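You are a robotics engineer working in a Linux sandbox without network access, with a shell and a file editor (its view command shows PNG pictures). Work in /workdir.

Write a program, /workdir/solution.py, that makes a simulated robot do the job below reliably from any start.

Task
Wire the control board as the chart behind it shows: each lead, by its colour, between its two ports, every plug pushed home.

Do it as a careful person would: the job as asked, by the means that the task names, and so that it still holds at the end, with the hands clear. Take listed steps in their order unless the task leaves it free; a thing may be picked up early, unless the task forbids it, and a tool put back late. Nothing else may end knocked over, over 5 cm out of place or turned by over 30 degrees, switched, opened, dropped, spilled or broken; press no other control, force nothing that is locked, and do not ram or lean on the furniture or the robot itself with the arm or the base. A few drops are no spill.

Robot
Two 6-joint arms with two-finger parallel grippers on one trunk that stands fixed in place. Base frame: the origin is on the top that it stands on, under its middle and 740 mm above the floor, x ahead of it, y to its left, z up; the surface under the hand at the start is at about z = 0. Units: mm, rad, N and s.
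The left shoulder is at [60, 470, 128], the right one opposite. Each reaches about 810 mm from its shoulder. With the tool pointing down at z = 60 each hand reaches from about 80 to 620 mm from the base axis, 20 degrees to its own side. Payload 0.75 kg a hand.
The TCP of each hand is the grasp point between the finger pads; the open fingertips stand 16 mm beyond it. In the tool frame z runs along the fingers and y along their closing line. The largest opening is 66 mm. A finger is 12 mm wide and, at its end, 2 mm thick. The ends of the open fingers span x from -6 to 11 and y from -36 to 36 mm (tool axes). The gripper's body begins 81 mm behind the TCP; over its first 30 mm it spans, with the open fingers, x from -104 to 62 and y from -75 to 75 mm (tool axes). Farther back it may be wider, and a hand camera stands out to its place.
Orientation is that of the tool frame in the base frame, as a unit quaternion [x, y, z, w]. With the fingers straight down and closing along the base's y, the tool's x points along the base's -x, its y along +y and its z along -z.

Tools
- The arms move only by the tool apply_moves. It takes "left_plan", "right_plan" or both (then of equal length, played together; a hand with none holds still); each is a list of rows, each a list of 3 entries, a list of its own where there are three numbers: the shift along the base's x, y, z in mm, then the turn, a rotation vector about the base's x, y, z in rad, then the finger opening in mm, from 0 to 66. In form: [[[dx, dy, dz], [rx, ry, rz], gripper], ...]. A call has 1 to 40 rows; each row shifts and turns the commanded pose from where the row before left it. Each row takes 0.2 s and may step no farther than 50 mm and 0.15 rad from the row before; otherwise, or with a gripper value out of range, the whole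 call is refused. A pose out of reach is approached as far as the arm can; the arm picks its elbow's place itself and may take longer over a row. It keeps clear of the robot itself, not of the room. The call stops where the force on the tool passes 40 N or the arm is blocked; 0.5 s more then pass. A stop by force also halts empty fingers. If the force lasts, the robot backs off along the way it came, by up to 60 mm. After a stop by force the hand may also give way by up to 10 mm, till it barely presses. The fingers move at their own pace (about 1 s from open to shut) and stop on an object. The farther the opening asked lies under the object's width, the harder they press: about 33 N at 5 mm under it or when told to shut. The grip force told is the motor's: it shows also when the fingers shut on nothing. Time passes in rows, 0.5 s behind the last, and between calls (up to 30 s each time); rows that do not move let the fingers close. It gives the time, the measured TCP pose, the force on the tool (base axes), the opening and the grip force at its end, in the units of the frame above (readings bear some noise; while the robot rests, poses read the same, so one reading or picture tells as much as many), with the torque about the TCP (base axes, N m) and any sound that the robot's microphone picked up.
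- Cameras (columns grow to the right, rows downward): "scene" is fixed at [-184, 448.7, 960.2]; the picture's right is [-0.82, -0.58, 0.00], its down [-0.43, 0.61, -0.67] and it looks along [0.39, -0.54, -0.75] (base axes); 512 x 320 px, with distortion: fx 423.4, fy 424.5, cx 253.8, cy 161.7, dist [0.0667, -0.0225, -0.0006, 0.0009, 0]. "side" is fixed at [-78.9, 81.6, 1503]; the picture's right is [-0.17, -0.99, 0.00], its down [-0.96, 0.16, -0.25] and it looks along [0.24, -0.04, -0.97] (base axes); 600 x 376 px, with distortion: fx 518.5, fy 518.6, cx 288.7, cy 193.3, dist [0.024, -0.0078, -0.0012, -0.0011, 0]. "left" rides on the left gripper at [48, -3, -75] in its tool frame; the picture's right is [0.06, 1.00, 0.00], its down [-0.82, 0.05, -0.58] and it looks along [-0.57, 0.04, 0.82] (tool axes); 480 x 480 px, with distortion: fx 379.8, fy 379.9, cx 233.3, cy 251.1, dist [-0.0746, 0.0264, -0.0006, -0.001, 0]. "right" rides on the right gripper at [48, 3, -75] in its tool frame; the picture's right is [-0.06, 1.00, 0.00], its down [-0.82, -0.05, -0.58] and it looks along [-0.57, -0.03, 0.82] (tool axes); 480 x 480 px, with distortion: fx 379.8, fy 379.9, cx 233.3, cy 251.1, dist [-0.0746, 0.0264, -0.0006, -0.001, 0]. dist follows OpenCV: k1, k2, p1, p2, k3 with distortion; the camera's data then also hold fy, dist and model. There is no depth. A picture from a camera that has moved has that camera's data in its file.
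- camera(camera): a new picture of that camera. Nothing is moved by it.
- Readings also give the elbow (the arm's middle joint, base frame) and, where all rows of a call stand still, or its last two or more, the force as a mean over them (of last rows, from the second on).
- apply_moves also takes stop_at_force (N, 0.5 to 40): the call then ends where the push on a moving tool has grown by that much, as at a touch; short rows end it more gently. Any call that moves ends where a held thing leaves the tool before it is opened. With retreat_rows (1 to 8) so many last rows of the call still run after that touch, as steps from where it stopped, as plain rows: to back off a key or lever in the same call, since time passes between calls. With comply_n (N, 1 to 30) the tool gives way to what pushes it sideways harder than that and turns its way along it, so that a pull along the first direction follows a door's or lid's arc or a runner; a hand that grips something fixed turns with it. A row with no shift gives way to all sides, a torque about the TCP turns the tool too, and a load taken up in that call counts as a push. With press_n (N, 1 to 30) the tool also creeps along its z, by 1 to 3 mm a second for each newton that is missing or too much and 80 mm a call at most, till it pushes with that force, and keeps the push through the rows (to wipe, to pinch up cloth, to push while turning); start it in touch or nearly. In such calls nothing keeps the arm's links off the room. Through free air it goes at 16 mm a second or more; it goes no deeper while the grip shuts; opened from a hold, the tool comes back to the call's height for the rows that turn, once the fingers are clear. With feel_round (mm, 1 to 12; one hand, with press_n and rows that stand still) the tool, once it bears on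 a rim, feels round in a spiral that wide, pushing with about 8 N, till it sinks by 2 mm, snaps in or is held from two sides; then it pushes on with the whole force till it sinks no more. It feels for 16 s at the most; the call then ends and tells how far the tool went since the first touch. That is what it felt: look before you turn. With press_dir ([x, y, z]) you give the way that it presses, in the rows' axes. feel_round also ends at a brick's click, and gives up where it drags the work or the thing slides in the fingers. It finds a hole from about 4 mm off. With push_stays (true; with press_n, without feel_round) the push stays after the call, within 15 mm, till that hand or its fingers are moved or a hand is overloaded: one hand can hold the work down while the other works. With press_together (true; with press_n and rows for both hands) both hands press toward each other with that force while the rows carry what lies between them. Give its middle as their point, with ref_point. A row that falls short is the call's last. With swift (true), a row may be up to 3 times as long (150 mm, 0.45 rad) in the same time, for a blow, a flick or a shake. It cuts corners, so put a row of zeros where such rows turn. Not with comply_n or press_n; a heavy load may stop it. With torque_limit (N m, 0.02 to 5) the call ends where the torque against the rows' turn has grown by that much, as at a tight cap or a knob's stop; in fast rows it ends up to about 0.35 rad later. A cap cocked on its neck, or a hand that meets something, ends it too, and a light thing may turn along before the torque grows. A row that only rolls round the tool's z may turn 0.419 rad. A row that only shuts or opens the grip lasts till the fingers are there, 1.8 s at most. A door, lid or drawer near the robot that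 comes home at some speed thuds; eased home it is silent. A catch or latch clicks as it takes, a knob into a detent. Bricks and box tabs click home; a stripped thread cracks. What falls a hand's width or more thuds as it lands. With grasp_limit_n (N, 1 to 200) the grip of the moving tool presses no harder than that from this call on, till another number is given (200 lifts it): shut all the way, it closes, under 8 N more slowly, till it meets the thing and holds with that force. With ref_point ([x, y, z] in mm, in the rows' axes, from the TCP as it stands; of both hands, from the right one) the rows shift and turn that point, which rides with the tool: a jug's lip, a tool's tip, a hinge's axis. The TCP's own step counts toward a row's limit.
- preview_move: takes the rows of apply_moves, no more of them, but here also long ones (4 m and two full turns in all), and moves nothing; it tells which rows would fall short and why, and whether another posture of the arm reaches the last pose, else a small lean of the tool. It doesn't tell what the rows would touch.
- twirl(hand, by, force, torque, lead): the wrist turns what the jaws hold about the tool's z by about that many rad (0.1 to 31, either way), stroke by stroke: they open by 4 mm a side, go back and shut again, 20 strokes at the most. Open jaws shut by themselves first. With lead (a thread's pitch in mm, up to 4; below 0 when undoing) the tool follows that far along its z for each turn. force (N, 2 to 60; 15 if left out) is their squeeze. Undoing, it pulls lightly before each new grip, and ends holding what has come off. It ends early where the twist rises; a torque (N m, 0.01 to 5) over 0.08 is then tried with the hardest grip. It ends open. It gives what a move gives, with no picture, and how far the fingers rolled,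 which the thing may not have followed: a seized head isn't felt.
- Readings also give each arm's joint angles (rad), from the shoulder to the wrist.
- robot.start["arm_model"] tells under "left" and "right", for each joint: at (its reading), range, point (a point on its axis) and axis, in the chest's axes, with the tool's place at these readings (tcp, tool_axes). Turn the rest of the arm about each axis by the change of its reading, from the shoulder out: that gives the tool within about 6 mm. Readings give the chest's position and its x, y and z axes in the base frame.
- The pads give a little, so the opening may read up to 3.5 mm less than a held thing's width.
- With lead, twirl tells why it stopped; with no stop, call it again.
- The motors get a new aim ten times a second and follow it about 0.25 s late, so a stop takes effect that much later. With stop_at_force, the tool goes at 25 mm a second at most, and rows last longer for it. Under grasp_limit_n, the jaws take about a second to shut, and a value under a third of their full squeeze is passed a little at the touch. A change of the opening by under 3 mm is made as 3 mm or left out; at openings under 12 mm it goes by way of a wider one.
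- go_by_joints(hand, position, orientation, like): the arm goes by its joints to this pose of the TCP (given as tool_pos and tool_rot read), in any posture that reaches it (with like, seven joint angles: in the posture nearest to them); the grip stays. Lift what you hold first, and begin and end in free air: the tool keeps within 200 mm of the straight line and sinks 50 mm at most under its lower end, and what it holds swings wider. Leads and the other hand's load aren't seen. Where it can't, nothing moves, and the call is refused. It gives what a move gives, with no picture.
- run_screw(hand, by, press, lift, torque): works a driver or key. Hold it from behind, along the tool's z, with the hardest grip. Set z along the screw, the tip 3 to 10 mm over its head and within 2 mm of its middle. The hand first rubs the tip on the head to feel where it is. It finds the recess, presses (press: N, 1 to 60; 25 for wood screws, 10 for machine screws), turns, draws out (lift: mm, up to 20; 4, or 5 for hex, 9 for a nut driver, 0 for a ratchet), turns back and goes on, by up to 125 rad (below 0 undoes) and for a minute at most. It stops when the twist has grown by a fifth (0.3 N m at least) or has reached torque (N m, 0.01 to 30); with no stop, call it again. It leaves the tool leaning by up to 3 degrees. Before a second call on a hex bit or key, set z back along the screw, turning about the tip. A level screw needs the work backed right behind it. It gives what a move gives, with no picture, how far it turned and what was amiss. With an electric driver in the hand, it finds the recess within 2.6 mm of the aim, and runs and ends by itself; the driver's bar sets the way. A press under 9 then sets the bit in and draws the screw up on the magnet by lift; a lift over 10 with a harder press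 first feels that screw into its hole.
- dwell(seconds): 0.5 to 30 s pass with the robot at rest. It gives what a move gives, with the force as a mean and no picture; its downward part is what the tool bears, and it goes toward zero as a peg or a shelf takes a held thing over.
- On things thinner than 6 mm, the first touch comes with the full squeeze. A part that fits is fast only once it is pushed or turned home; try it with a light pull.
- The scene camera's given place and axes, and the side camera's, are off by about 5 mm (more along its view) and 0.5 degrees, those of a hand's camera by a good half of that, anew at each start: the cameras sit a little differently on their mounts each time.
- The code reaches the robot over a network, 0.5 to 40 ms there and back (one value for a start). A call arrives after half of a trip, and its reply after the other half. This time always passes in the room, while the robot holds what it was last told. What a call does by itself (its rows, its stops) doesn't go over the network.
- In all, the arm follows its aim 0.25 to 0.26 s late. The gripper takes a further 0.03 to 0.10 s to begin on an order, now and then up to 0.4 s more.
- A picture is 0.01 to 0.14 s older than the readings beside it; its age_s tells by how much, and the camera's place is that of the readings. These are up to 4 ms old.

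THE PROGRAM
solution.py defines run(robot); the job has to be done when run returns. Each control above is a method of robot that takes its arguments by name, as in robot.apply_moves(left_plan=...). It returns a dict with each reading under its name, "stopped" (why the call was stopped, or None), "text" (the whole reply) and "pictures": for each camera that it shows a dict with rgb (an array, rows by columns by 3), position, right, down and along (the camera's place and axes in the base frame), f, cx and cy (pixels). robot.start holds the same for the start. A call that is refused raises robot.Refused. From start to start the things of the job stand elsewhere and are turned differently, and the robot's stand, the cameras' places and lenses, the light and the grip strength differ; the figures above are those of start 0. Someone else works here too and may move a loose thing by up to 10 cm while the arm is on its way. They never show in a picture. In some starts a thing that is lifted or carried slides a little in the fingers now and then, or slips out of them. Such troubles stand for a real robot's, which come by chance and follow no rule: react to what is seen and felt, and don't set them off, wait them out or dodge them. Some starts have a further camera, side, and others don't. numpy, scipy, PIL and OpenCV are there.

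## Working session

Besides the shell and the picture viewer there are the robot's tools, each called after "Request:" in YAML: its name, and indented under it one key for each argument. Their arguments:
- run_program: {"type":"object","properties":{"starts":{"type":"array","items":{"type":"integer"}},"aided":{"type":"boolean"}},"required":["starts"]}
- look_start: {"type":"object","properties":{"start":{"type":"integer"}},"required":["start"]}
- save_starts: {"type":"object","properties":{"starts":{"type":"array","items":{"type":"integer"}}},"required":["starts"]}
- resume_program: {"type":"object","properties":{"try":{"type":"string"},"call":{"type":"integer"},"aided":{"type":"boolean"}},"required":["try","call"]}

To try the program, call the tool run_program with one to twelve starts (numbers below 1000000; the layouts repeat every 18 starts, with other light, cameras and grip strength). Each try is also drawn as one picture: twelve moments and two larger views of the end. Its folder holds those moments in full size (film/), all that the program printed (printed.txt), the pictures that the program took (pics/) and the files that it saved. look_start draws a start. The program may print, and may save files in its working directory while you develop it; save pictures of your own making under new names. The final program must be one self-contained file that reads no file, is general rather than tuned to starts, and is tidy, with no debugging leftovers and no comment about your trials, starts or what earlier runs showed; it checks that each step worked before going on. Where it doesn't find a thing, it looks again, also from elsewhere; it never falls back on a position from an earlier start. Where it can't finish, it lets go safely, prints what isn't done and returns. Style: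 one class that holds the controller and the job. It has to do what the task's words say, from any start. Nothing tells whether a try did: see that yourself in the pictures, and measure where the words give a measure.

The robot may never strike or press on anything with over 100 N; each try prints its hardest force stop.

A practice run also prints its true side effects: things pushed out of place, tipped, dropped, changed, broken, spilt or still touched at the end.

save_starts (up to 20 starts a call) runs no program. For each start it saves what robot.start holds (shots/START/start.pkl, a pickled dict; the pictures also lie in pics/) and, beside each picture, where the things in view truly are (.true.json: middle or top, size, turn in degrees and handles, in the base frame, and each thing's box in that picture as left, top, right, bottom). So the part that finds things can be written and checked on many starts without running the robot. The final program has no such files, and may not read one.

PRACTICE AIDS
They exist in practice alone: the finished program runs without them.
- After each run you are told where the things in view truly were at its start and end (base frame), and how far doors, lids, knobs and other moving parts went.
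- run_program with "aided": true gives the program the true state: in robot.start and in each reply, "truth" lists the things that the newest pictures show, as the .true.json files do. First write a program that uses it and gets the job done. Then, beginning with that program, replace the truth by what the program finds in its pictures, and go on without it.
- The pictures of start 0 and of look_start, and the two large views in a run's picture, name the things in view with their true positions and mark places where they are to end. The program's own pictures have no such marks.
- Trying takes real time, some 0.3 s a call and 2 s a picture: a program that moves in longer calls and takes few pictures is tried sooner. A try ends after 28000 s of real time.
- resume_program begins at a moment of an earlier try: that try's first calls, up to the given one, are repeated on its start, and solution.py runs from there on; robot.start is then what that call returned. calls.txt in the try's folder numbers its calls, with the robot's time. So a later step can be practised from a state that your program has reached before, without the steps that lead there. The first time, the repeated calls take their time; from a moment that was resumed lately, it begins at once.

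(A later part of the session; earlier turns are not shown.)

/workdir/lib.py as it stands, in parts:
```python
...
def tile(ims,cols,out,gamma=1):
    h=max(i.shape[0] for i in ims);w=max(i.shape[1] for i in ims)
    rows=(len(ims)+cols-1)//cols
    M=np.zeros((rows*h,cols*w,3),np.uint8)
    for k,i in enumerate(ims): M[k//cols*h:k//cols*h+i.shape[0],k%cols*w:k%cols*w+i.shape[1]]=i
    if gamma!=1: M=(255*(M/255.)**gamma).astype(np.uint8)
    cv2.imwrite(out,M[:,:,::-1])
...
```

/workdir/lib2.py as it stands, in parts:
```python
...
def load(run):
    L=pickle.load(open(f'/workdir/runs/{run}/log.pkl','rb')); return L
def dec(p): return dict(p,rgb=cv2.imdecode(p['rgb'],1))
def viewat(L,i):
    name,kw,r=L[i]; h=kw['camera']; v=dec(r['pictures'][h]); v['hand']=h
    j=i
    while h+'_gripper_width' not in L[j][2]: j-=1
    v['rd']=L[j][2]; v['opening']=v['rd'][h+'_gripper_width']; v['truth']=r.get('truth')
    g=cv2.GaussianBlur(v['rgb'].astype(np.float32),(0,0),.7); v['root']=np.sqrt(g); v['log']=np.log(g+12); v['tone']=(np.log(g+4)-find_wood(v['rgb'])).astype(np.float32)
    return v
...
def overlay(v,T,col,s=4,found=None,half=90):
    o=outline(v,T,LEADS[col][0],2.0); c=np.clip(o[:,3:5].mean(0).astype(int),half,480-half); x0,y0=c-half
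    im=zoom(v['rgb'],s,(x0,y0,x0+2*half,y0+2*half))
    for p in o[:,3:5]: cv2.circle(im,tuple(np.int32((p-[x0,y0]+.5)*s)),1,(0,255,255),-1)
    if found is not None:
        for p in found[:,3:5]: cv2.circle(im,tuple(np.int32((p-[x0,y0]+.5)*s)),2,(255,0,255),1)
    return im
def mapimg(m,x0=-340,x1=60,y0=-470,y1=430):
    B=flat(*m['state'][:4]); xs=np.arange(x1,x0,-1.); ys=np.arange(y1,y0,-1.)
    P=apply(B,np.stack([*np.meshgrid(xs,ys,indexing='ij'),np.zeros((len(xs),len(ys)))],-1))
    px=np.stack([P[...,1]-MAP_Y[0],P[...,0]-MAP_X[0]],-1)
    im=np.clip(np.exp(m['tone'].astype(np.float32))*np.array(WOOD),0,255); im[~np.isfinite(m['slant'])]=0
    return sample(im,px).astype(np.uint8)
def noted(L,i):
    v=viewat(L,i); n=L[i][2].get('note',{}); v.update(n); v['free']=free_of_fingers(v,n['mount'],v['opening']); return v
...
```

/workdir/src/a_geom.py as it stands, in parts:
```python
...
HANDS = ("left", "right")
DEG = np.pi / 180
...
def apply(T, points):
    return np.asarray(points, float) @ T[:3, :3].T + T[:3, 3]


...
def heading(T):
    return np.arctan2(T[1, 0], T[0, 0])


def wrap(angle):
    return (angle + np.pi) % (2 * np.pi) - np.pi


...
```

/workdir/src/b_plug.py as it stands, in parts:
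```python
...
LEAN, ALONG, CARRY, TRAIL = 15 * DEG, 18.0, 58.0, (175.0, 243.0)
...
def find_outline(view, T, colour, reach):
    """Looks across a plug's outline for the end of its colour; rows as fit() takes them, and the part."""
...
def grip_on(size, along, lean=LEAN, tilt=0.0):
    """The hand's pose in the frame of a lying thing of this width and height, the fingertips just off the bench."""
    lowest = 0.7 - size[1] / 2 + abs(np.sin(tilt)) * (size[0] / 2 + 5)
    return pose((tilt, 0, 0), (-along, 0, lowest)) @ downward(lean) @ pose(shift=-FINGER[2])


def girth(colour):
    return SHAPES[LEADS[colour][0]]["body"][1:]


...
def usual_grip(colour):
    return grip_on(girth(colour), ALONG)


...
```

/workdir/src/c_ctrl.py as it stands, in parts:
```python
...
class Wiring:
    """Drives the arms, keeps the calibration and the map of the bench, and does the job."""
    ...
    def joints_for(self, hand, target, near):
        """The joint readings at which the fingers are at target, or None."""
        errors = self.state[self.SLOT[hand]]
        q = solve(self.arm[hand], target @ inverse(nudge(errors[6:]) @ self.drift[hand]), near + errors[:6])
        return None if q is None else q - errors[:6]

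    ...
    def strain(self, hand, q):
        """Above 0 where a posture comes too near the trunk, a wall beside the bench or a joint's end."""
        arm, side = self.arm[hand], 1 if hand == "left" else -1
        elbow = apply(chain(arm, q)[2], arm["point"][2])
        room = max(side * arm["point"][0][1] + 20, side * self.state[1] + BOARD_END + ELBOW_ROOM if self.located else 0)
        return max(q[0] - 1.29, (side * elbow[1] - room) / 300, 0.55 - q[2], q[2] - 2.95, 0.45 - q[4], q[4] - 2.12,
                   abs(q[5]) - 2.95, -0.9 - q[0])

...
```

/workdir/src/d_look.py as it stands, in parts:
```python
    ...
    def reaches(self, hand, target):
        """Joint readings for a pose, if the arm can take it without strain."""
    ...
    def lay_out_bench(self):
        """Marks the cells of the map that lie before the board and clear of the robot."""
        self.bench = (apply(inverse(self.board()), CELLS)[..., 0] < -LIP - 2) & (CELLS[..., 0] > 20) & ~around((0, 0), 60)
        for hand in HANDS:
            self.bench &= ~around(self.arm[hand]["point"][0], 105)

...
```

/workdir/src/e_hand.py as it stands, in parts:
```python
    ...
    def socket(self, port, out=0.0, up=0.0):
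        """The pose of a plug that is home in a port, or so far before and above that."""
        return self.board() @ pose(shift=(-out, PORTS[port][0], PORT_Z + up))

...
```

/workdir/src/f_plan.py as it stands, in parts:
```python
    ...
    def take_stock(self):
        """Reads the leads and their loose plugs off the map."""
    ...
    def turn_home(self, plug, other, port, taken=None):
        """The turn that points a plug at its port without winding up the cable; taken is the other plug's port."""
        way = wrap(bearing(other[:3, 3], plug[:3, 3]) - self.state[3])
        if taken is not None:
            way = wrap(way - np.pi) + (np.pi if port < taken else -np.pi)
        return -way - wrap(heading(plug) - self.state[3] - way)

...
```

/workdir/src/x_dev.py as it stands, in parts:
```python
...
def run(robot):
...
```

```bash
cd /workdir && cat >> lib2.py <<'E'
import gzip
def maps(run):
    M=pickle.load(gzip.open(f'/workdir/runs/{run}/maps.pkl.gz'))
    for m in M: m['tone']=m['tone'].astype(np.float32)/40; m['slant']=np.where(m['seen'],.5,np.inf)
    return M
def showmaps(run,idx,out='v/a.png',cols=2,s=1.0,**kw):
    M=maps(run); ims=[]
    for m in M:
        if idx is None or m['i'] in idx:
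            im=mapimg(m,**kw); im=cv2.resize(im,None,fx=s,fy=s,interpolation=cv2.INTER_AREA); cv2.putText(im,f"{run} {m['i']}",(3,14),0,.5,(255,255,0)); ims.append(im)
    if out: tile(ims,cols,out)
    return ims
def wiring_at(run,i):
    st=load(run)[0][2]; st=dict(st,pictures={c:dec(p) for c,p in st['pictures'].items()})
    class R: start=st
    w=Wiring(R); m=[m for m in maps(run) if m['i']==i][0]
    w.state=m['state']; w.located=True; w.lay_out_bench(); w.tone=m['tone']; w.slant=m['slant']; w.plugged=dict(m['plugged']); w.shunned=m['shunned']
    w.chart={"red": (0, 1), "blue": (2, 4), "white": (3, 5), "orange": (6, 8), "yellow": (7, 9), "green": (10, 11)}; w.take_stock(); return w
E
python -c "
from lib2 import *
showmaps('014_start0',[64,95,115,149,180,225,270,324,369,417,594,648],cols=2,s=.8,x1=30,x0=-320)"
```

```text
(no output)
```

View /workdir/v/a.png

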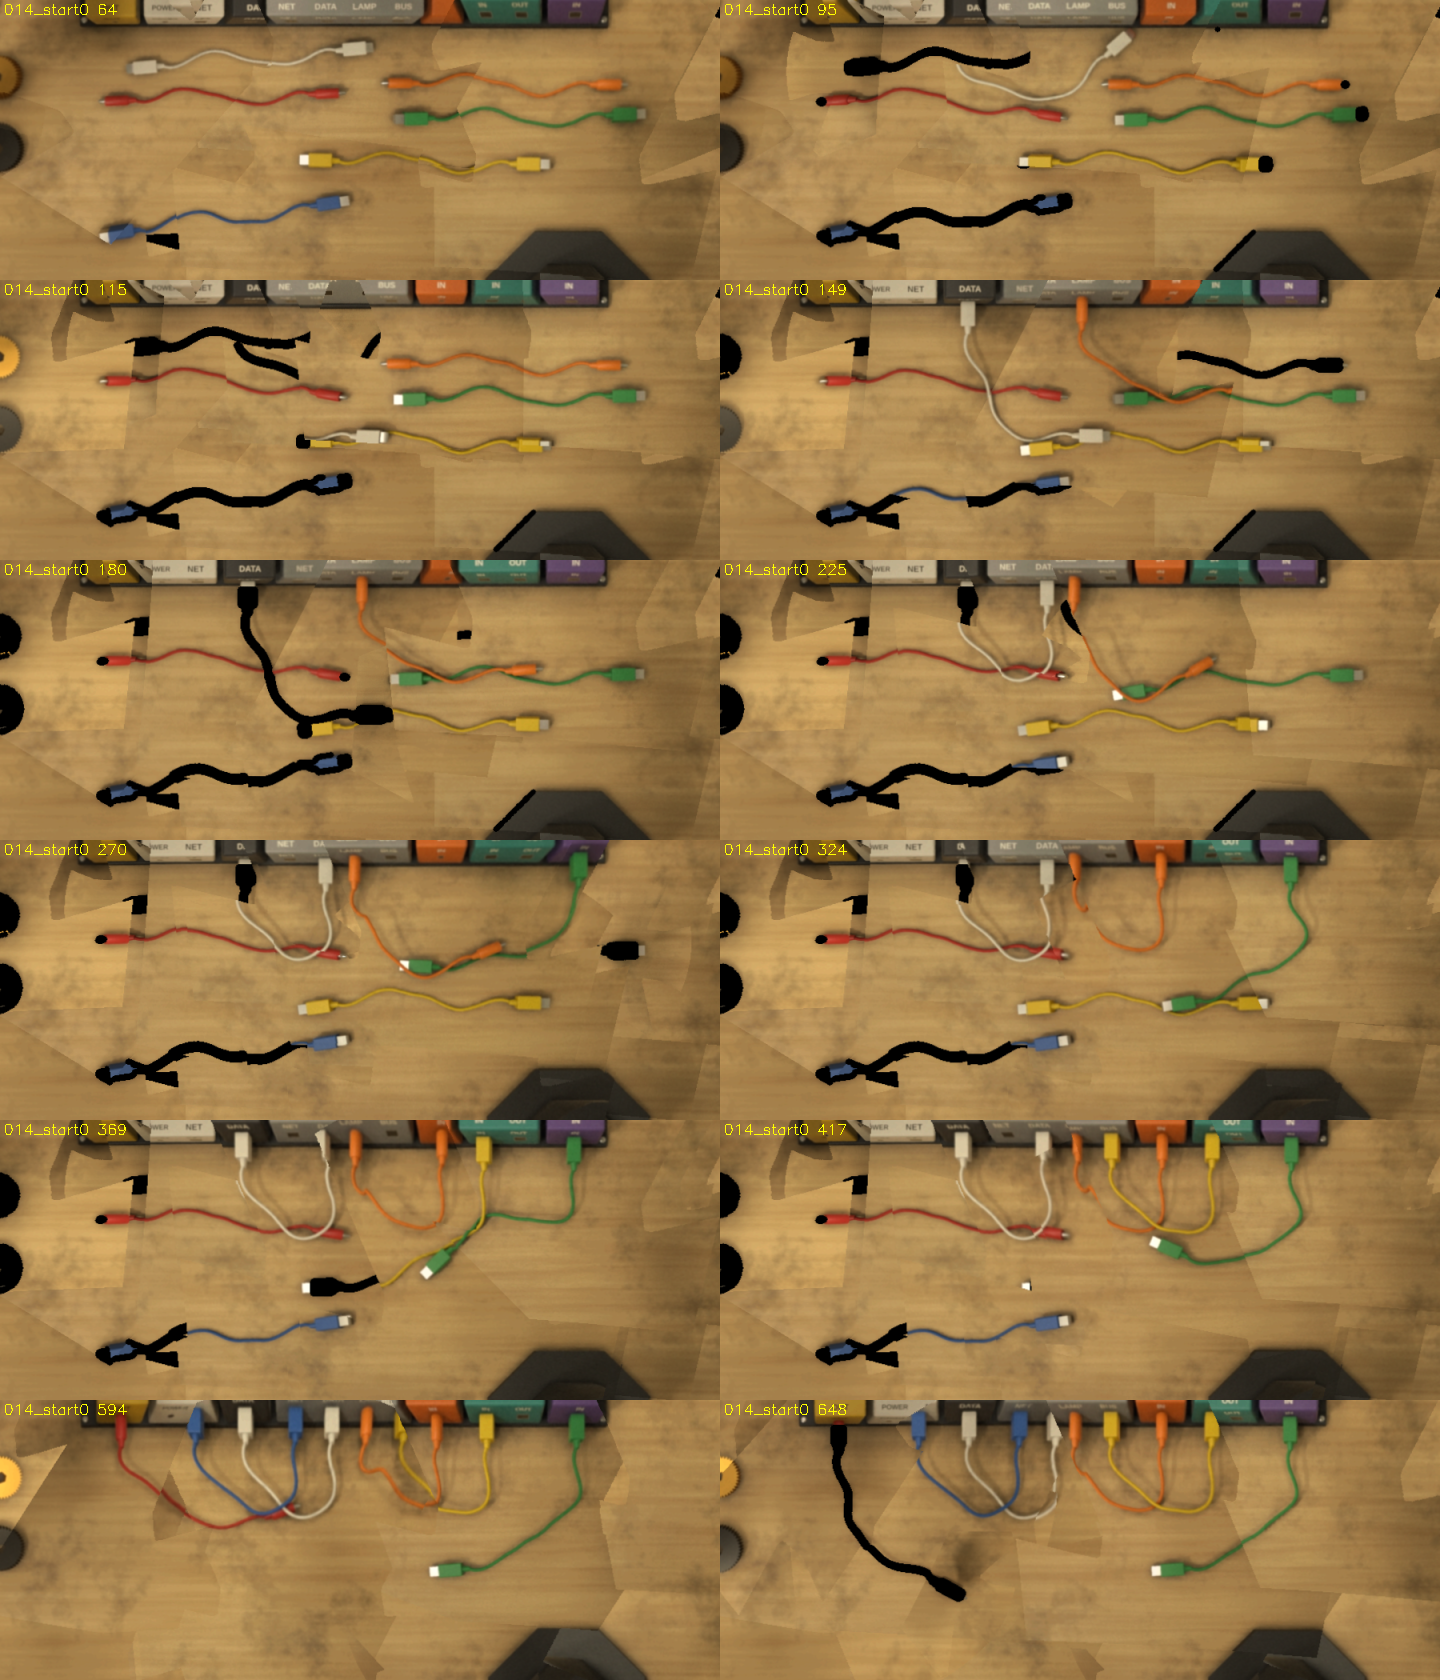

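```bash
cd /workdir && python -c "
from lib2 import *
a=showmaps('014_start3',[72,109,124,432,487,518],None,s=.75,x1=30,x0=-320)+showmaps('014_start9',[73,186,247,275,350,364,658,713],None,s=.75,x1=30,x0=-320)
tile(a,2,'v/a.png')"; grep -A8 -E "^\[(518|547)\] LEAD" runs/014_start3/out.txt | cut -c1-140
```

```text
[518] LEAD orange [array([ -74.7, -181.2,  -47.2])] t 805.5
[518]  SHIFT 74 right (5.0, 5.0) [-125.5  -71.5 -129.7  -70.3 -149.7 -188.8]
[526]   pinched 1.2
[529] ORDER {'white': 427, 'orange': -200}
[533] LEAD orange [array([ -76.7, -179. ,  -47.2])] t 829.9
[533]  SHIFT 80 right (5.0, 5.0) [-128.4  -53.2 -119.1  -58.3 -149.7 -188.8]
[539]   pinched 1.6
[543] ORDER {'white': 427, 'orange': 200}
[547] LEAD orange [array([ -83.8, -176.9,  -47.2])] t 853.5
[547]  SHIFT 67 right (5.0, 5.0) [-130.5  -82.1 -138.7  -83.6 -149.7 -188.8]
[553]   pinched 0.3
[556] ORDER {'white': 427, 'orange': 0}
[560] LEAD orange [array([ -82.8, -177. ,  -47.2])] t 876.2
[560]  SHIFT 76 right (5.0, 5.0) [-133.   -59.7 -124.6  -64.2 -149.7 -188.8]
[568]   pinched 0.6
[571] ORDER {'white': 427, 'orange': 100}
[575] LEAD orange [array([ -84.8, -175. ,  -47.2])] t 898.6
```

View /workdir/v/a.png

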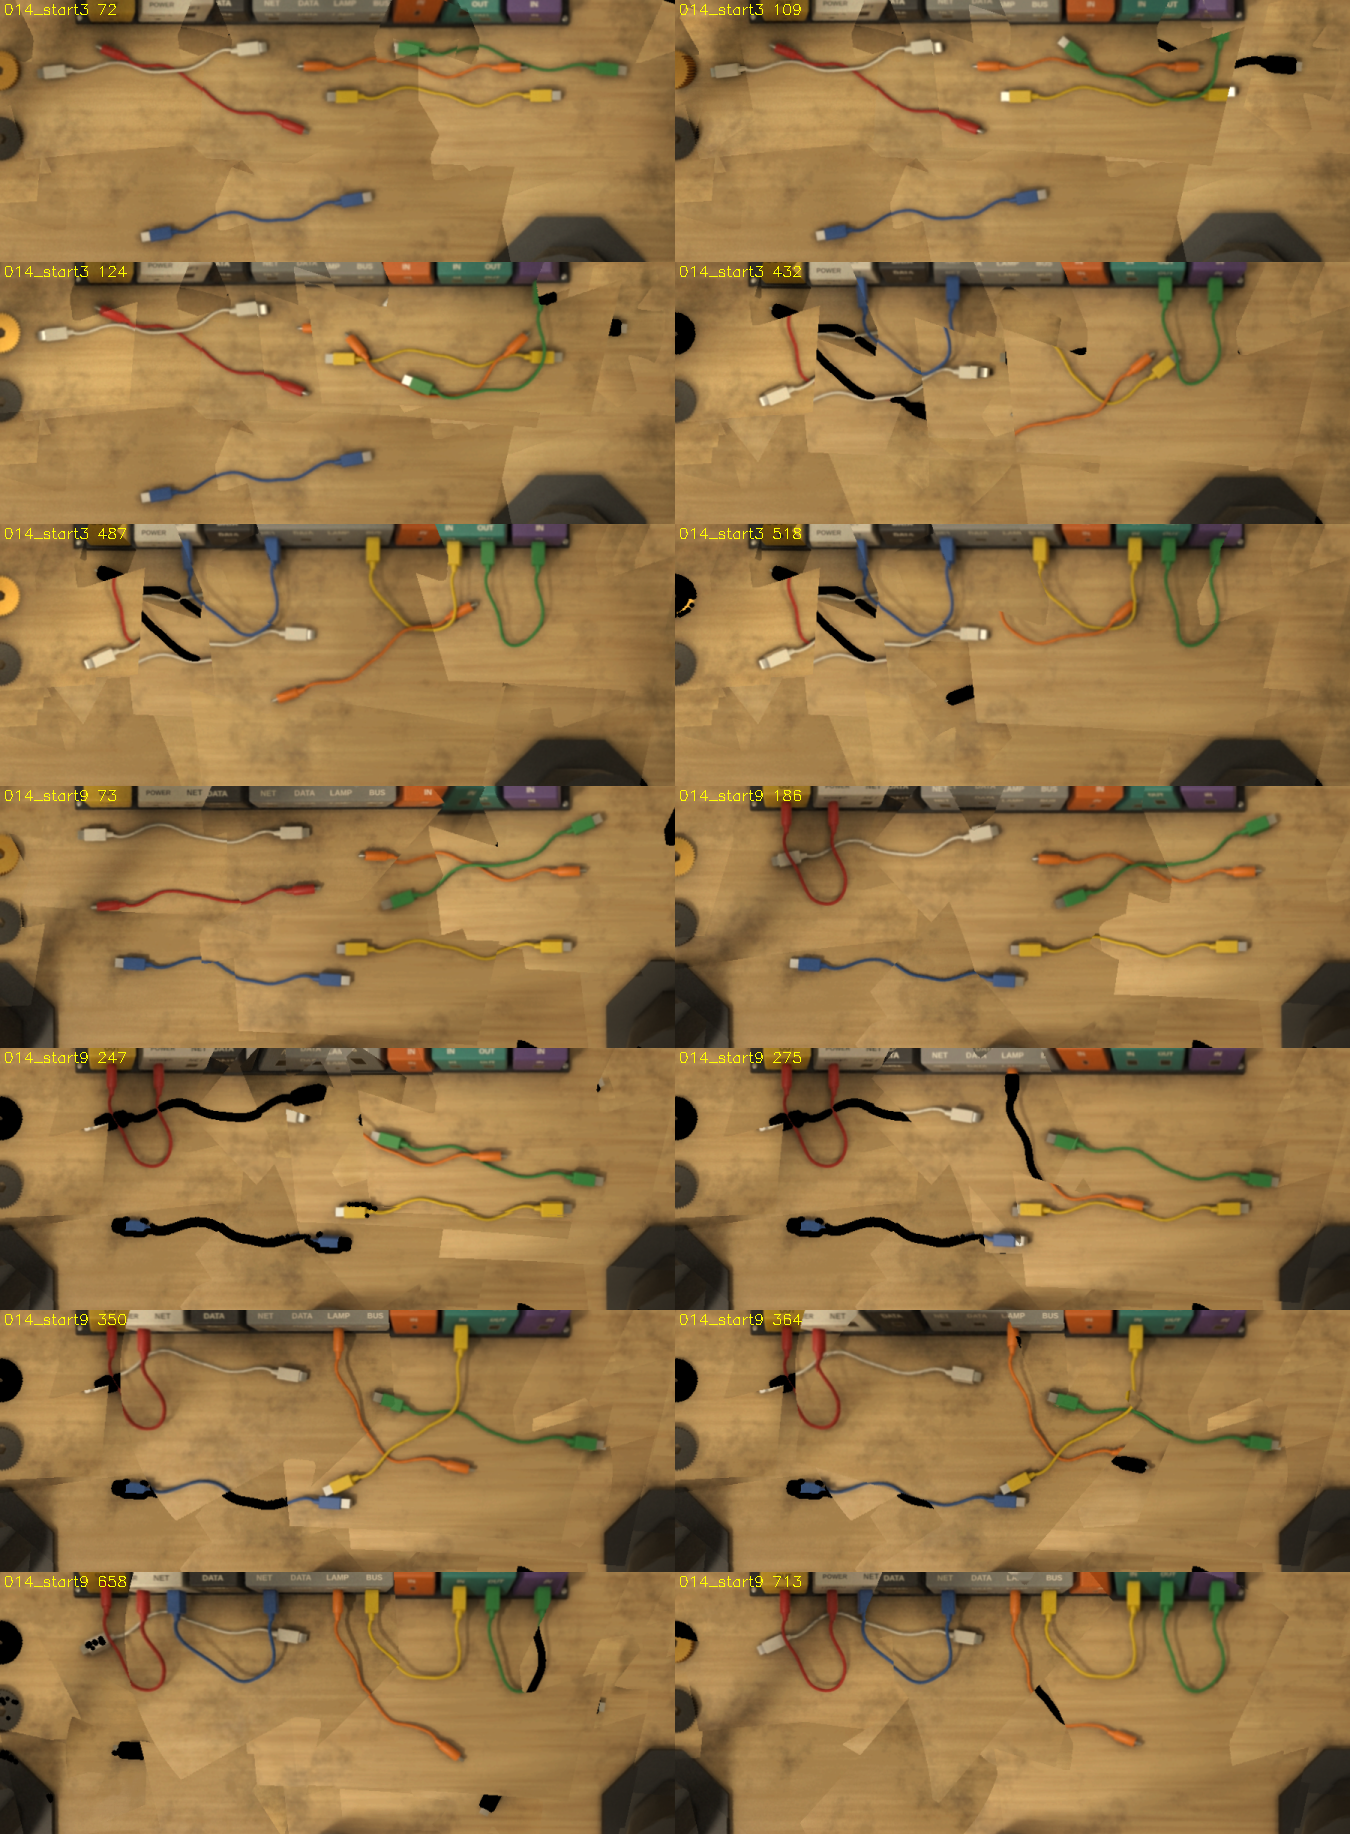

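```bash
cd /workdir && python -c "
from lib2 import *
w=wiring_at('014_start9',713)
for h in HANDS: print(h,w.arm[h]['range'].T, w.arm[h]['point'], w.arm[h]['at'],sep='\n')
print(w.state[:4])
T=w.loose['orange'][0]; print(T[:3,3],np.degrees(heading(T)))
for h in HANDS:
  for lean in (0,15,30):
    tg=T@grip_on(girth('orange'),ALONG,lean*DEG); side=1 if h=='left' else -1
    wrist=apply(tg,(0,0,-200)); sh=w.arm[h]['point'][0]; waist=np.arctan2(wrist[1]-sh[1],wrist[0]-sh[0])
    q=w.joints_for(h,tg,np.array([-side*waist,.2,1.5,0,1.3,-side*wrap(waist-heading(tg)+np.pi)])); print(h,lean,wrist,q, None if q is None else w.strain(h,q))
print(np.degrees(w.turn_home(T,w.socket(6),8,6)), [w.reaches(h,w.socket(8)@usual_grip('orange')) for h in HANDS])
"; grep -B3 -A3 "OOR" runs/014_start9/out.txt | cut -c1-200; grep -n "meet the robot" -r runs/014_start9/calls.txt | cut -c1-400
```

```text
left
[[-3.05 -1.82  0.03 -3.05 -1.83 -3.05]
 [ 3.05  1.22  3.11  3.05  2.2   3.05]]
[[ 59.81 469.82  80.1 ]
 [ 59.81 469.82 128.1 ]
 [131.23 422.15 421.7 ]
 [297.48 311.22 430.2 ]
 [380.6  255.75 434.4 ]
 [379.6  256.55 329.7 ]]
[ 0.59  0.09  1.44 -0.    1.62  0.59]
right
[[-3.05 -1.82  0.03 -3.05 -1.83 -3.05]
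 [ 3.05  1.22  3.11  3.05  2.2   3.05]]
[[  60.19 -470.18   80.1 ]
 [  60.19 -470.18  128.1 ]
 [ 160.54 -339.94  386.  ]
 [ 278.67 -186.69  436.5 ]
 [ 337.74 -110.06  461.8 ]
 [ 336.84 -111.17  357.1 ]]
[0.91 0.37 0.94 0.   1.84 0.91]
[374.26   9.18   0.14  -0.  ]
[ 177.42 -172.51    6.5 ] -114.0
left 0 [ 180.07 -166.58  216.3 ] None None
left 15 [ 202.92 -115.24  211.93] None None
left 30 [224.54 -66.69 193.17] [ 1.26  0.89  0.95  0.45  0.97 -0.85] -0.034490013380389595
right 0 [ 180.07 -166.58  216.3 ] None None
right 15 [ 202.92 -115.24  211.93] None None
right 30 [224.54 -66.69 193.17] None None
113.84278510274254 [None, array([ 0.97,  0.42,  1.68, -0.29,  0.94,  1.13])]
[44]       !! right OOR: row 33 (row 33: the arm would meet the robot's body; short by 7.0 mm and 0.052 rad)
[59] ORDER {'red': 119, 'blue': 216, 'white': 34, 'orange': 275, 'yellow': 183, 'green': 74}
[73] LEAD white [array([-31.5,  24.8, -89.7]), array([-35.8, 320.4,  90.3])] t 174.0
[73]  SHIFT 24 left (5.0, 5.0) [-35.9 267.3 -60.4 239.  -78.3 289. ]
```

```bash
cd /workdir && python -c "
from lib2 import *
def dumpc(run,a,b):
    L=load(run)
    for i in range(a,b):
        n,kw,r=L[i]
        if n=='camera': print(i,'pic'); continue
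        h='left' if 'left_plan' in kw else 'right'; rows=kw[h+'_plan']
        print(i,h,len(rows),'d',np.sum([x[0] for x in rows],0).round(1),'g',rows[-1][2],'pos',r[h+'_tool_pos'],'F',r[h+'_force'],'w',r[h+'_gripper_width'],r.get('heard'),r['stopped'],np.array(r[h+'_joint angles']).round(2))
dumpc('014_start0',326,334); print(); dumpc('014_start3',280,296)
L=load('014_start0'); print(L[331][2]['text'][:400]); print(np.array([x[0] for x in L[331][1]['right_plan']]))
"; awk -F'[][]' '$2>=276 && $2<=296' runs/014_start3/out.txt | cut -c1-130
```

```text
326 pic
327 right 5 d [  4.7   5.5 -34.2] g 14.0 pos [264.4, -399.8, 34.5] F [1.0, -0.6, 2.9] w 13.9 None None [ 0.16 -0.11  0.    2.44  0.22  0.99 -2.26]
328 right 2 d [ 0.5 -1.  -9.5] g 14.0 pos [264.4, -400.4, 26.2] F [1.4, 1.3, 3.7] w 13.9 None None [ 0.16 -0.09  0.    2.44  0.23  0.96 -2.28]
329 right 2 d [-0.9  1.4 -8.7] g 14.0 pos [263.5, -400.2, 17.6] F [1.2, -1.0, 11.5] w 14.2 None None [ 0.16 -0.07  0.    2.46  0.24  0.92 -2.29]
330 right 1 d [0. 0. 0.] g 0.0 pos [261.0, -402.6, 17.4] F [-3.0, -8.4, 24.6] w 2.6 None None [ 0.16 -0.07  0.    2.47  0.22  0.92 -2.29]
331 right 10 d [-28.6 -35.6   4.4] g 0.0 pos [235.6, -434.6, 30.4] F [-0.6, -1.9, 11.4] w 2.6 None stopped in row 10 (right hand): the force on the tool passed its limit at 49 N (the readings are from after the stop); the commanded pose is now the measured one [ 0.07 -0.18  0.    2.52  0.13  1.02 -2.65]
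332 right 8 d [ 26.3  35.4 -13. ] g 0.0 pos [265.8, -400.4, 20.4] F [1.0, 1.4, 3.0] w 2.6 None None [ 0.16 -0.07  0.    2.44  0.22  0.94 -2.28]
333 right 1 d [0. 0. 0.] g 0.0 pos [266.0, -400.2, 19.8] F [0.3, 0.1, 3.2] w 2.6 None None [ 0.16 -0.06  0.    2.45  0.22  0.94 -2.28]

280 right 2 d [10.3 -0.   1.6] g 0.0 pos [391.9, 39.3, 36.4] F [-7.4, -10.2, -0.4] w 14.9 None None [ 1.04  0.96  0.    0.67 -0.16  1.37  1.1 ]
281 right 3 d [ 2.4  0.7 -0. ] g 0.0 pos [393.8, 39.8, 35.8] F [-5.8, -9.0, 0.5] w 14.9 None None [ 1.04  0.97  0.    0.66 -0.15  1.37  1.1 ]
282 right 3 d [11.6 -6.4  2.5] g 0.0 pos [396.3, 40.4, 36.9] F [-6.3, -2.1, 1.3] w 14.9 None None [ 1.04  0.97  0.    0.65 -0.15  1.37  1.1 ]
283 right 3 d [11.5 -4.5  2.3] g 0.0 pos [399.5, 40.6, 36.6] F [-15.5, -10.1, -0.9] w 14.9 None None [ 1.03  0.98  0.    0.64 -0.16  1.37  1.1 ]
284 right 3 d [11.1 -6.3  1.7] g 0.0 pos [400.8, 40.5, 36.8] F [-13.0, -0.8, 1.0] w 14.9 None None [ 1.03  0.98  0.    0.63 -0.16  1.37  1.1 ]
285 right 3 d [ 9.5 -4.3  2.2] g 0.0 pos [406.0, 40.1, 36.4] F [-13.9, 3.7, 2.0] w 14.9 snap None [ 1.03  0.99  0.    0.62 -0.17  1.37  1.1 ]
286 right 1 d [-29.8  21.3  -1.4] g 0.0 pos [405.8, 40.3, 36.3] F [-8.0, -14.2, -3.7] w 14.9 None None [ 1.03  0.99  0.    0.62 -0.17  1.37  1.11]
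287 right 1 d [0. 0. 0.] g 26.0 pos [406.4, 41.1, 37.2] F [-3.2, -5.8, 0.1] w 25.7 None None [ 1.03  0.99  0.    0.61 -0.17  1.37  1.11]
288 right 32 d [ -77.7 -434.3  215.7] g 30.0 pos [402.3, 31.3, 38.5] F [-2.8, -5.8, -0.7] w 31.6 None stopped in row 4 (right hand): the force on the tool passed its limit at 40 N (the readings are from after the stop); the commanded pose is now the measured one [ 1.01  0.95  0.    0.69 -0.13  1.36  1.04]
289 pic
290 right 22 d [ -74.6 -422.2  203.3] g 30.0 pos [334.5, -389.3, 244.9] F [5.0, 0.8, 2.0] w 30.4 None None [ 0.25 -0.25  0.    1.78  0.05  1.59  0.29]
291 left 8 d [-12.3  15.4   8.4] g 66.0 pos [312.0, 418.6, 243.9] F [-4.1, 0.7, -2.3] w 66.0 None None [ 0.18 -0.11  0.    1.69  0.03  1.91  0.22]
292 pic
293 right 14 d [-20.5 269.7  -5.4] g 66.0 pos [312.8, -122.7, 243.0] F [-5.4, -6.2, -3.7] w 65.4 None None [0.83 0.4  0.   1.   0.27 1.94 0.92]
294 pic
295 right 12 d [  14.6 -271.    -0.3] g 66.0 pos [329.8, -390.2, 239.2] F [4.8, 2.6, 3.7] w 65.4 None None [ 0.26 -0.27  0.    1.82  0.04  1.57  0.27]
t: 517.3
left_tool_pos: [327.8, 397.7, 248.8]
left_tool_rot: [0.008, 1.0, 0.011, 0.016]
left_force: [0.0, 0.1, -0.5]
left_torque: [0.02, 0.02, 0.02]
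left_gripper_width: 66.0
left_grip_force: 0.2
left_joint angles: [0.286, -0.284, 0.0, 1.803, -0.03, 1.6, 0.269]
left_elbow: [33.9, 478.0, 433.0]
right_tool_pos: [235.6, -434.6, 30.4]
right_tool_rot: [0.962, -0.246, -0.12, -0.019]
right_force: [-0.6, -
[[  5.65  -1.22  20.28]
 [  0.29  -0.02  14.18]
 [  0.28   0.01  14.17]
 [-11.79  -9.65  -2.37]
 [ -7.57  -8.94   0.1 ]
 [ -7.56  -8.92   0.12]
 [ -7.54  -8.89   0.15]
 [  0.24   1.68 -16.16]
 [ -0.29   0.17 -13.04]
 [ -0.3    0.19 -13.04]]
[276]    held 1.06 [ 0.2 -0.2 -0.1  0.  -1.1 -0.8]
[280]    crept 6 [-0.7 -0.9 -0.1]
[281]    push 0 [ 0.3 -1.  -1.4] [-5.8, -9.0, 0.5]
[282]    push 4 [ 2.3 -0.4 -0.7] [-6.3, -2.1, 1.3]
[283]    push 8 [ 6.2 -0.7 -0.7] [-15.5, -10.1, -0.9]
[284]    push 12 [ 7.3 -0.5 -0.9] [-13.0, -0.8, 1.0]
[285]       !! heard: snap
[285]    push 16 [12.6 -0.2  0. ] [-13.9, 3.7, 2.0]
[288]       !! row 4 (right hand): FORCE at 40 N ; 
[289]    plugged 2 0.55 [-0.3 -1.7 -0.1 -0.2 -1.9  3.3]
[289] ORDER {'red': 390, 'white': 251, 'orange': 549, 'yellow': 398}
```

```bash
cd /workdir && cat > lg.sh <<'E'
#!/bin/bash
awk -F'[][]' -v a=$2 -v b=$3 '$2>=a && $2<=b' runs/$1/out.txt | sed -e 's/array(//g' -e 's/  */ /g' | cut -c1-${4:-100}
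E
chmod +x lg.sh; ./lg.sh 014_start9 90 108; ./lg.sh 014_start13 87 90; ./lg.sh 014_start13 122 140;  ./lg.sh 014_start13 255 270; ./lg.sh 014_start16 75 112;  ./lg.sh 014_start16 356 392
```

```text
[90] LEAD green [[ -17.7, -359.4, -71.7]), [-122.5, -91. , 102.3])] t 207.1
[90] WIRE 52 right 10 [-122.5 -91. -54. -414.2]
[92] lying 0.84 [-1.3 0.4 -1.6] [-1.5 2.2]
[94] lying 0.77 [-0. 0.6 0.2] [ 0.9 -0.4]
[99] lying 0.73 [ 0.6 -0.4 0.2] [-0. 0.3]
[100] gripped 15.0 [ 0.7 0. -0.2 0. 0.1 -0. ]
[102] held 1.0 [-1.8 -0.1 -1.2 0.2 25.2 -0.1]
[106] ORDER {'red': 118, 'blue': 217, 'white': 1100, 'orange': 377, 'yellow': 183, 'green': 174}
[87] LEAD white [[-94.3, 12.2, -95.8]), [-77.3, 304.3, 84.2])] t 175.1
[87] WIRE 60 right 5 [-94.3 12.2 -82.6 269.2]
[89] not takeable True
[89] ORDER {'red': 137, 'blue': 251, 'white': 186, 'orange': 144, 'yellow': 220, 'green': 96}
[122] LEAD green [[-137.4, -81.9, 84.5])] t 229.3
[122] WIRE 34 right 10 [-137.4 -81.9 0. -282. ]
[124] lying 0.88 [-1.3 0.3 -0.5] [-4.2 -0. ]
[126] lying 0.87 [-0.8 0.7 0.8] [ 1.1 -0.2]
[131] lying 0.78 [-0.8 0.1 0.8] [-0.2 0.4]
[132] gripped 15.0 [ 0. 0. -0.1 0. -0.1 -0. ]
[134] held 1.04 [-1.3 -0. -1.1 -0.1 26. 0.2]
[138] ORDER {'red': 136, 'blue': 249, 'white': 184, 'orange': 144, 'yellow': 217, 'green': -200}
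[255] LEAD green [[-206.3, -126.8, 114.4])] t 434.1
[255] WIRE 33 right 10 [-206.3 -126.8 0. -282. ]
[257] lying 0.84 [-1. 0.8 -1.4] [-1.6 -0.1]
[259] lying 0.71 [-0.5 1.3 1. ] [ 0.7 -0.4]
[264] lying 0.69 [-0.3 0.5 0.5] [-0. -0.1]
[265] gripped 15.0 [-0.7 0. -0.2 -0. 0.2 0. ]
[267] held 0.3 [ 0.4 -0. -0.4 0.1 1.1 -0. ]
[75] LEAD red [[-54.9, 18.2, -84.2]), [-100.2, 306.7, 95.8])] t 159.0
[75] WIRE 84 left 0 [-100.2 306.7 -62.6 52.3]
[78] lying 1.0 [-0.1 -1.2 1.6] [-3.5 0.8]
[80] lying 0.97 [ 0.1 -1.7 -0.8] [0.2 0.3]
[85] lying 0.95 [ 1. -0.4 0.9] [-1.6 0.6]
[86] gripped 11.3 [-0.9 0. 0.6 -0. -0.2 -0. ]
[88] held 0.8 [ 0.4 -0. -0.2 -0. 1. -0.2]
[91] held 1.04 [ 0.2 0.1 0.2 0. -1.4 0.4]
[95] crept 5 [-1. 0.3 -1.9]
[96] crept 5 [ 0.4 -0.2 -0.2]
[97] push 0 [-1.2 -0.2 1.2] [-3.7, 1.8, -7.6]
[98] push 4 [-0.4 -0.6 1.9] [-6.3, 1.4, -5.6]
[99] push 8 [2.5 0. 3.1] [-9.9, 2.9, -6.3]
[100] push 12 [3. 0.2 3.6] [-20.6, 8.3, -6.1]
[101] push 16 [ 3.2 -0.5 4.2] [-26.0, 8.2, -3.5]
[102] push 20 [ 4.4 -0.3 4.8] [-30.7, 11.7, -3.4]
[103] push 24 [8.4 0.2 5.2] [-28.9, 8.4, -2.9]
[104] push 28 [14.4 0.6 7.1] [-37.7, 13.2, 0.6]
[109] plugged 0 0.0 [-6.8 0.1 -0. 0. 0. 0. ]
[111] plugged 0 0.0 [-6.8 -0.2 -0. -0. 0.1 -0.2]
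[356] LEAD red [[-30. , 322.2, 42. ]), [-78.5, 69.5, -66. ])] t 594.7
[356] WIRE 54 left 0 [-30. 322.2 -86.3 70.9]
[358] lying 1.0 [ 0.2 -0.8 -0.1] [-2.2 0. ]
[360] lying 0.93 [ 0.3 -1.2 1.7] [0.2 0.4]
[363] lying 0.86 [ 1.7 -1.2 2.9] [-1.6 -0.4]
[364] gripped 11.3 [ 0.3 -0. -0.6 0. 0.1 -0. ]
[366] held 1.04 [ 0.6 0.1 0.4 0. -0.8 0.5]
[369] held 1.04 [ 0.1 0.1 0.3 0. -1.2 0.2]
[373] crept 6 [-0.1 1.4 -1.2]
[374] crept 6 [ 0.1 -0.7 0.8]
[375] push 0 [ 0.3 -2. 2.6] [-1.5, 0.4, -2.8]
[376] push 4 [ 0.6 -3. 4.3] [-12.4, 6.6, -3.2]
[377] push 8 [ 0.9 -3.4 6. ] [-21.9, 10.4, -2.1]
[378] push 12 [ 2.6 -5.2 6.2] [-27.3, 13.1, 0.8]
[379] push 16 [ 6.3 -6.7 6.1] [-28.4, 11.2, 1.5]
[380] push 20 [14.2 -9.5 5.1] [-23.8, 9.3, 0.6]
[385] plugged 0 0.0 [-6.8 -0.1 -0. 0. 0. -0.1]
[387] plugged 0 0.0 [-10.1 0.2 -0. 0. 0.2 -0.8]
[389] plugged 0 0.0 [-6.8 -0. -0. 0. -0. -0.1]
[389] ORDER {'red': 1200, 'blue': 208, 'white': 300, 'orange': 511}
```

```bash
cd /workdir && python -c "
from lib2 import *
def ov(run,idx,s=2,half=100):
    L=load(run); ims=[]
    for i in idx:
        v=noted(L,i)
        if 'plug' in v: im=overlay(v,v['plug'],v['col'],s,find_outline(v,v['plug'],v['col'],2),half)
        else: im=cv2.resize(v['rgb'],(2*half*s,)*2,interpolation=cv2.INTER_AREA)
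        cv2.putText(im,f\"{run[4:]} {i} {v.get('stage','')}\",(3,14),0,.5,(255,255,0)); ims.append(im)
    return ims
tile(ov('014_start9',[99,102])+ov('014_start13',[134,267,89])+ov('014_start16',[91,94,109,369,372])+ov('014_start16',[68])+ov('014_start3',[74]),4,'v/a.png')
"; cat >> lib2.py <<'E'
def ov(run,idx,s=2,half=100,plain=False):
    L=load(run); ims=[]
    for i in idx:
        v=noted(L,i)
        if 'plug' in v and not plain: im=overlay(v,v['plug'],v['col'],s,find_outline(v,v['plug'],v['col'],2),half)
        else: im=cv2.resize(v['rgb'],(2*half*s,)*2,interpolation=cv2.INTER_AREA)
        cv2.putText(im,f"{run[4:]} {i} {v.get('stage','')}",(3,14),0,.5,(255,255,0)); ims.append(im)
    return ims
E
```

```text
Traceback (most recent call last):
  File "<string>", line 11, in <module>
    tile(ov('014_start9',[99,102])+ov('014_start13',[134,267,89])+ov('014_start16',[91,94,109,369,372])+ov('014_start16',[68])+ov('014_start3',[74]),4,'v/a.png')
                                   ~~^^^^^^^^^^^^^^^^^^^^^^^^^^^^
  File "<string>", line 6, in ov
    v=noted(L,i)
  File "/workdir/lib2.py", line 32, in noted
    v=viewat(L,i); n=L[i][2].get('note',{}); v.update(n); v['free']=free_of_fingers(v,n['mount'],v['opening']); return v
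  File "/workdir/lib2.py", line 11, in viewat
    name,kw,r=L[i]; h=kw['camera']; v=dec(r['pictures'][h]); v['hand']=h
                      ~~^^^^^^^^^^
KeyError: 'camera'
```

View /workdir/v/a.png

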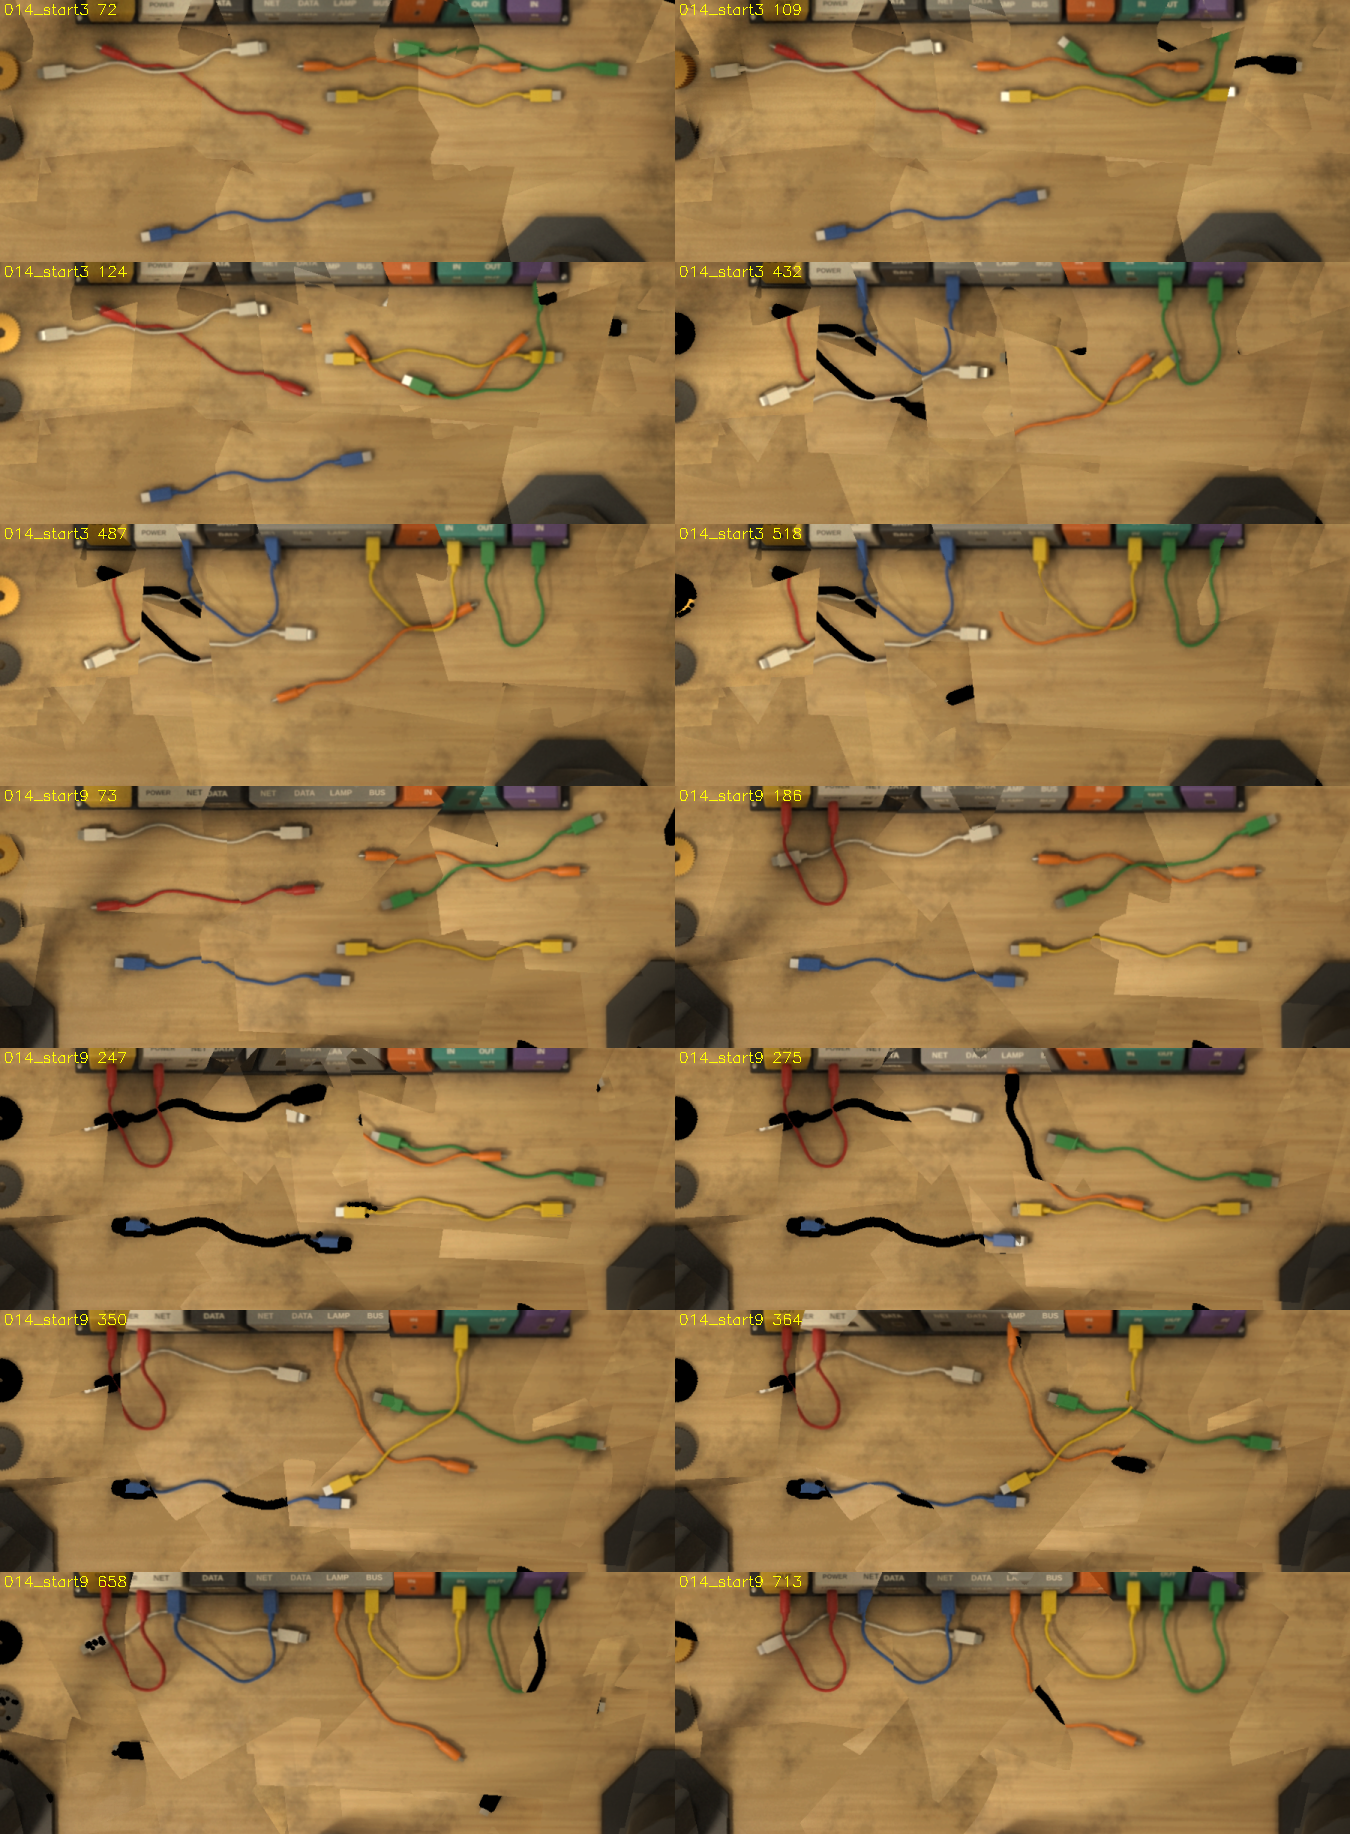

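```bash
cd /workdir && sed -i 's/^    L=load(run); ims=\[\]\n    for i in idx:/&/' lib2.py && python - <<'E'
s=open('lib2.py').read()
s=s.replace("""    for i in idx:
        v=noted(L,i)
        if 'plug' in v and not plain""","""    for i in idx:
        while L[i][0]!='camera': i-=1
        v=noted(L,i)
        if 'plug' in v and not plain""")
open('lib2.py','w').write(s)
E
python -c "
from lib2 import *
tile(ov('014_start9',[99,102])+ov('014_start13',[134,267,89])+ov('014_start16',[91,94,109,369,372])+ov('014_start16',[68])+ov('014_start3',[74]),4,'v/b.png')
" && cp v/b.png v/a.png
```

```text
(no output)
```

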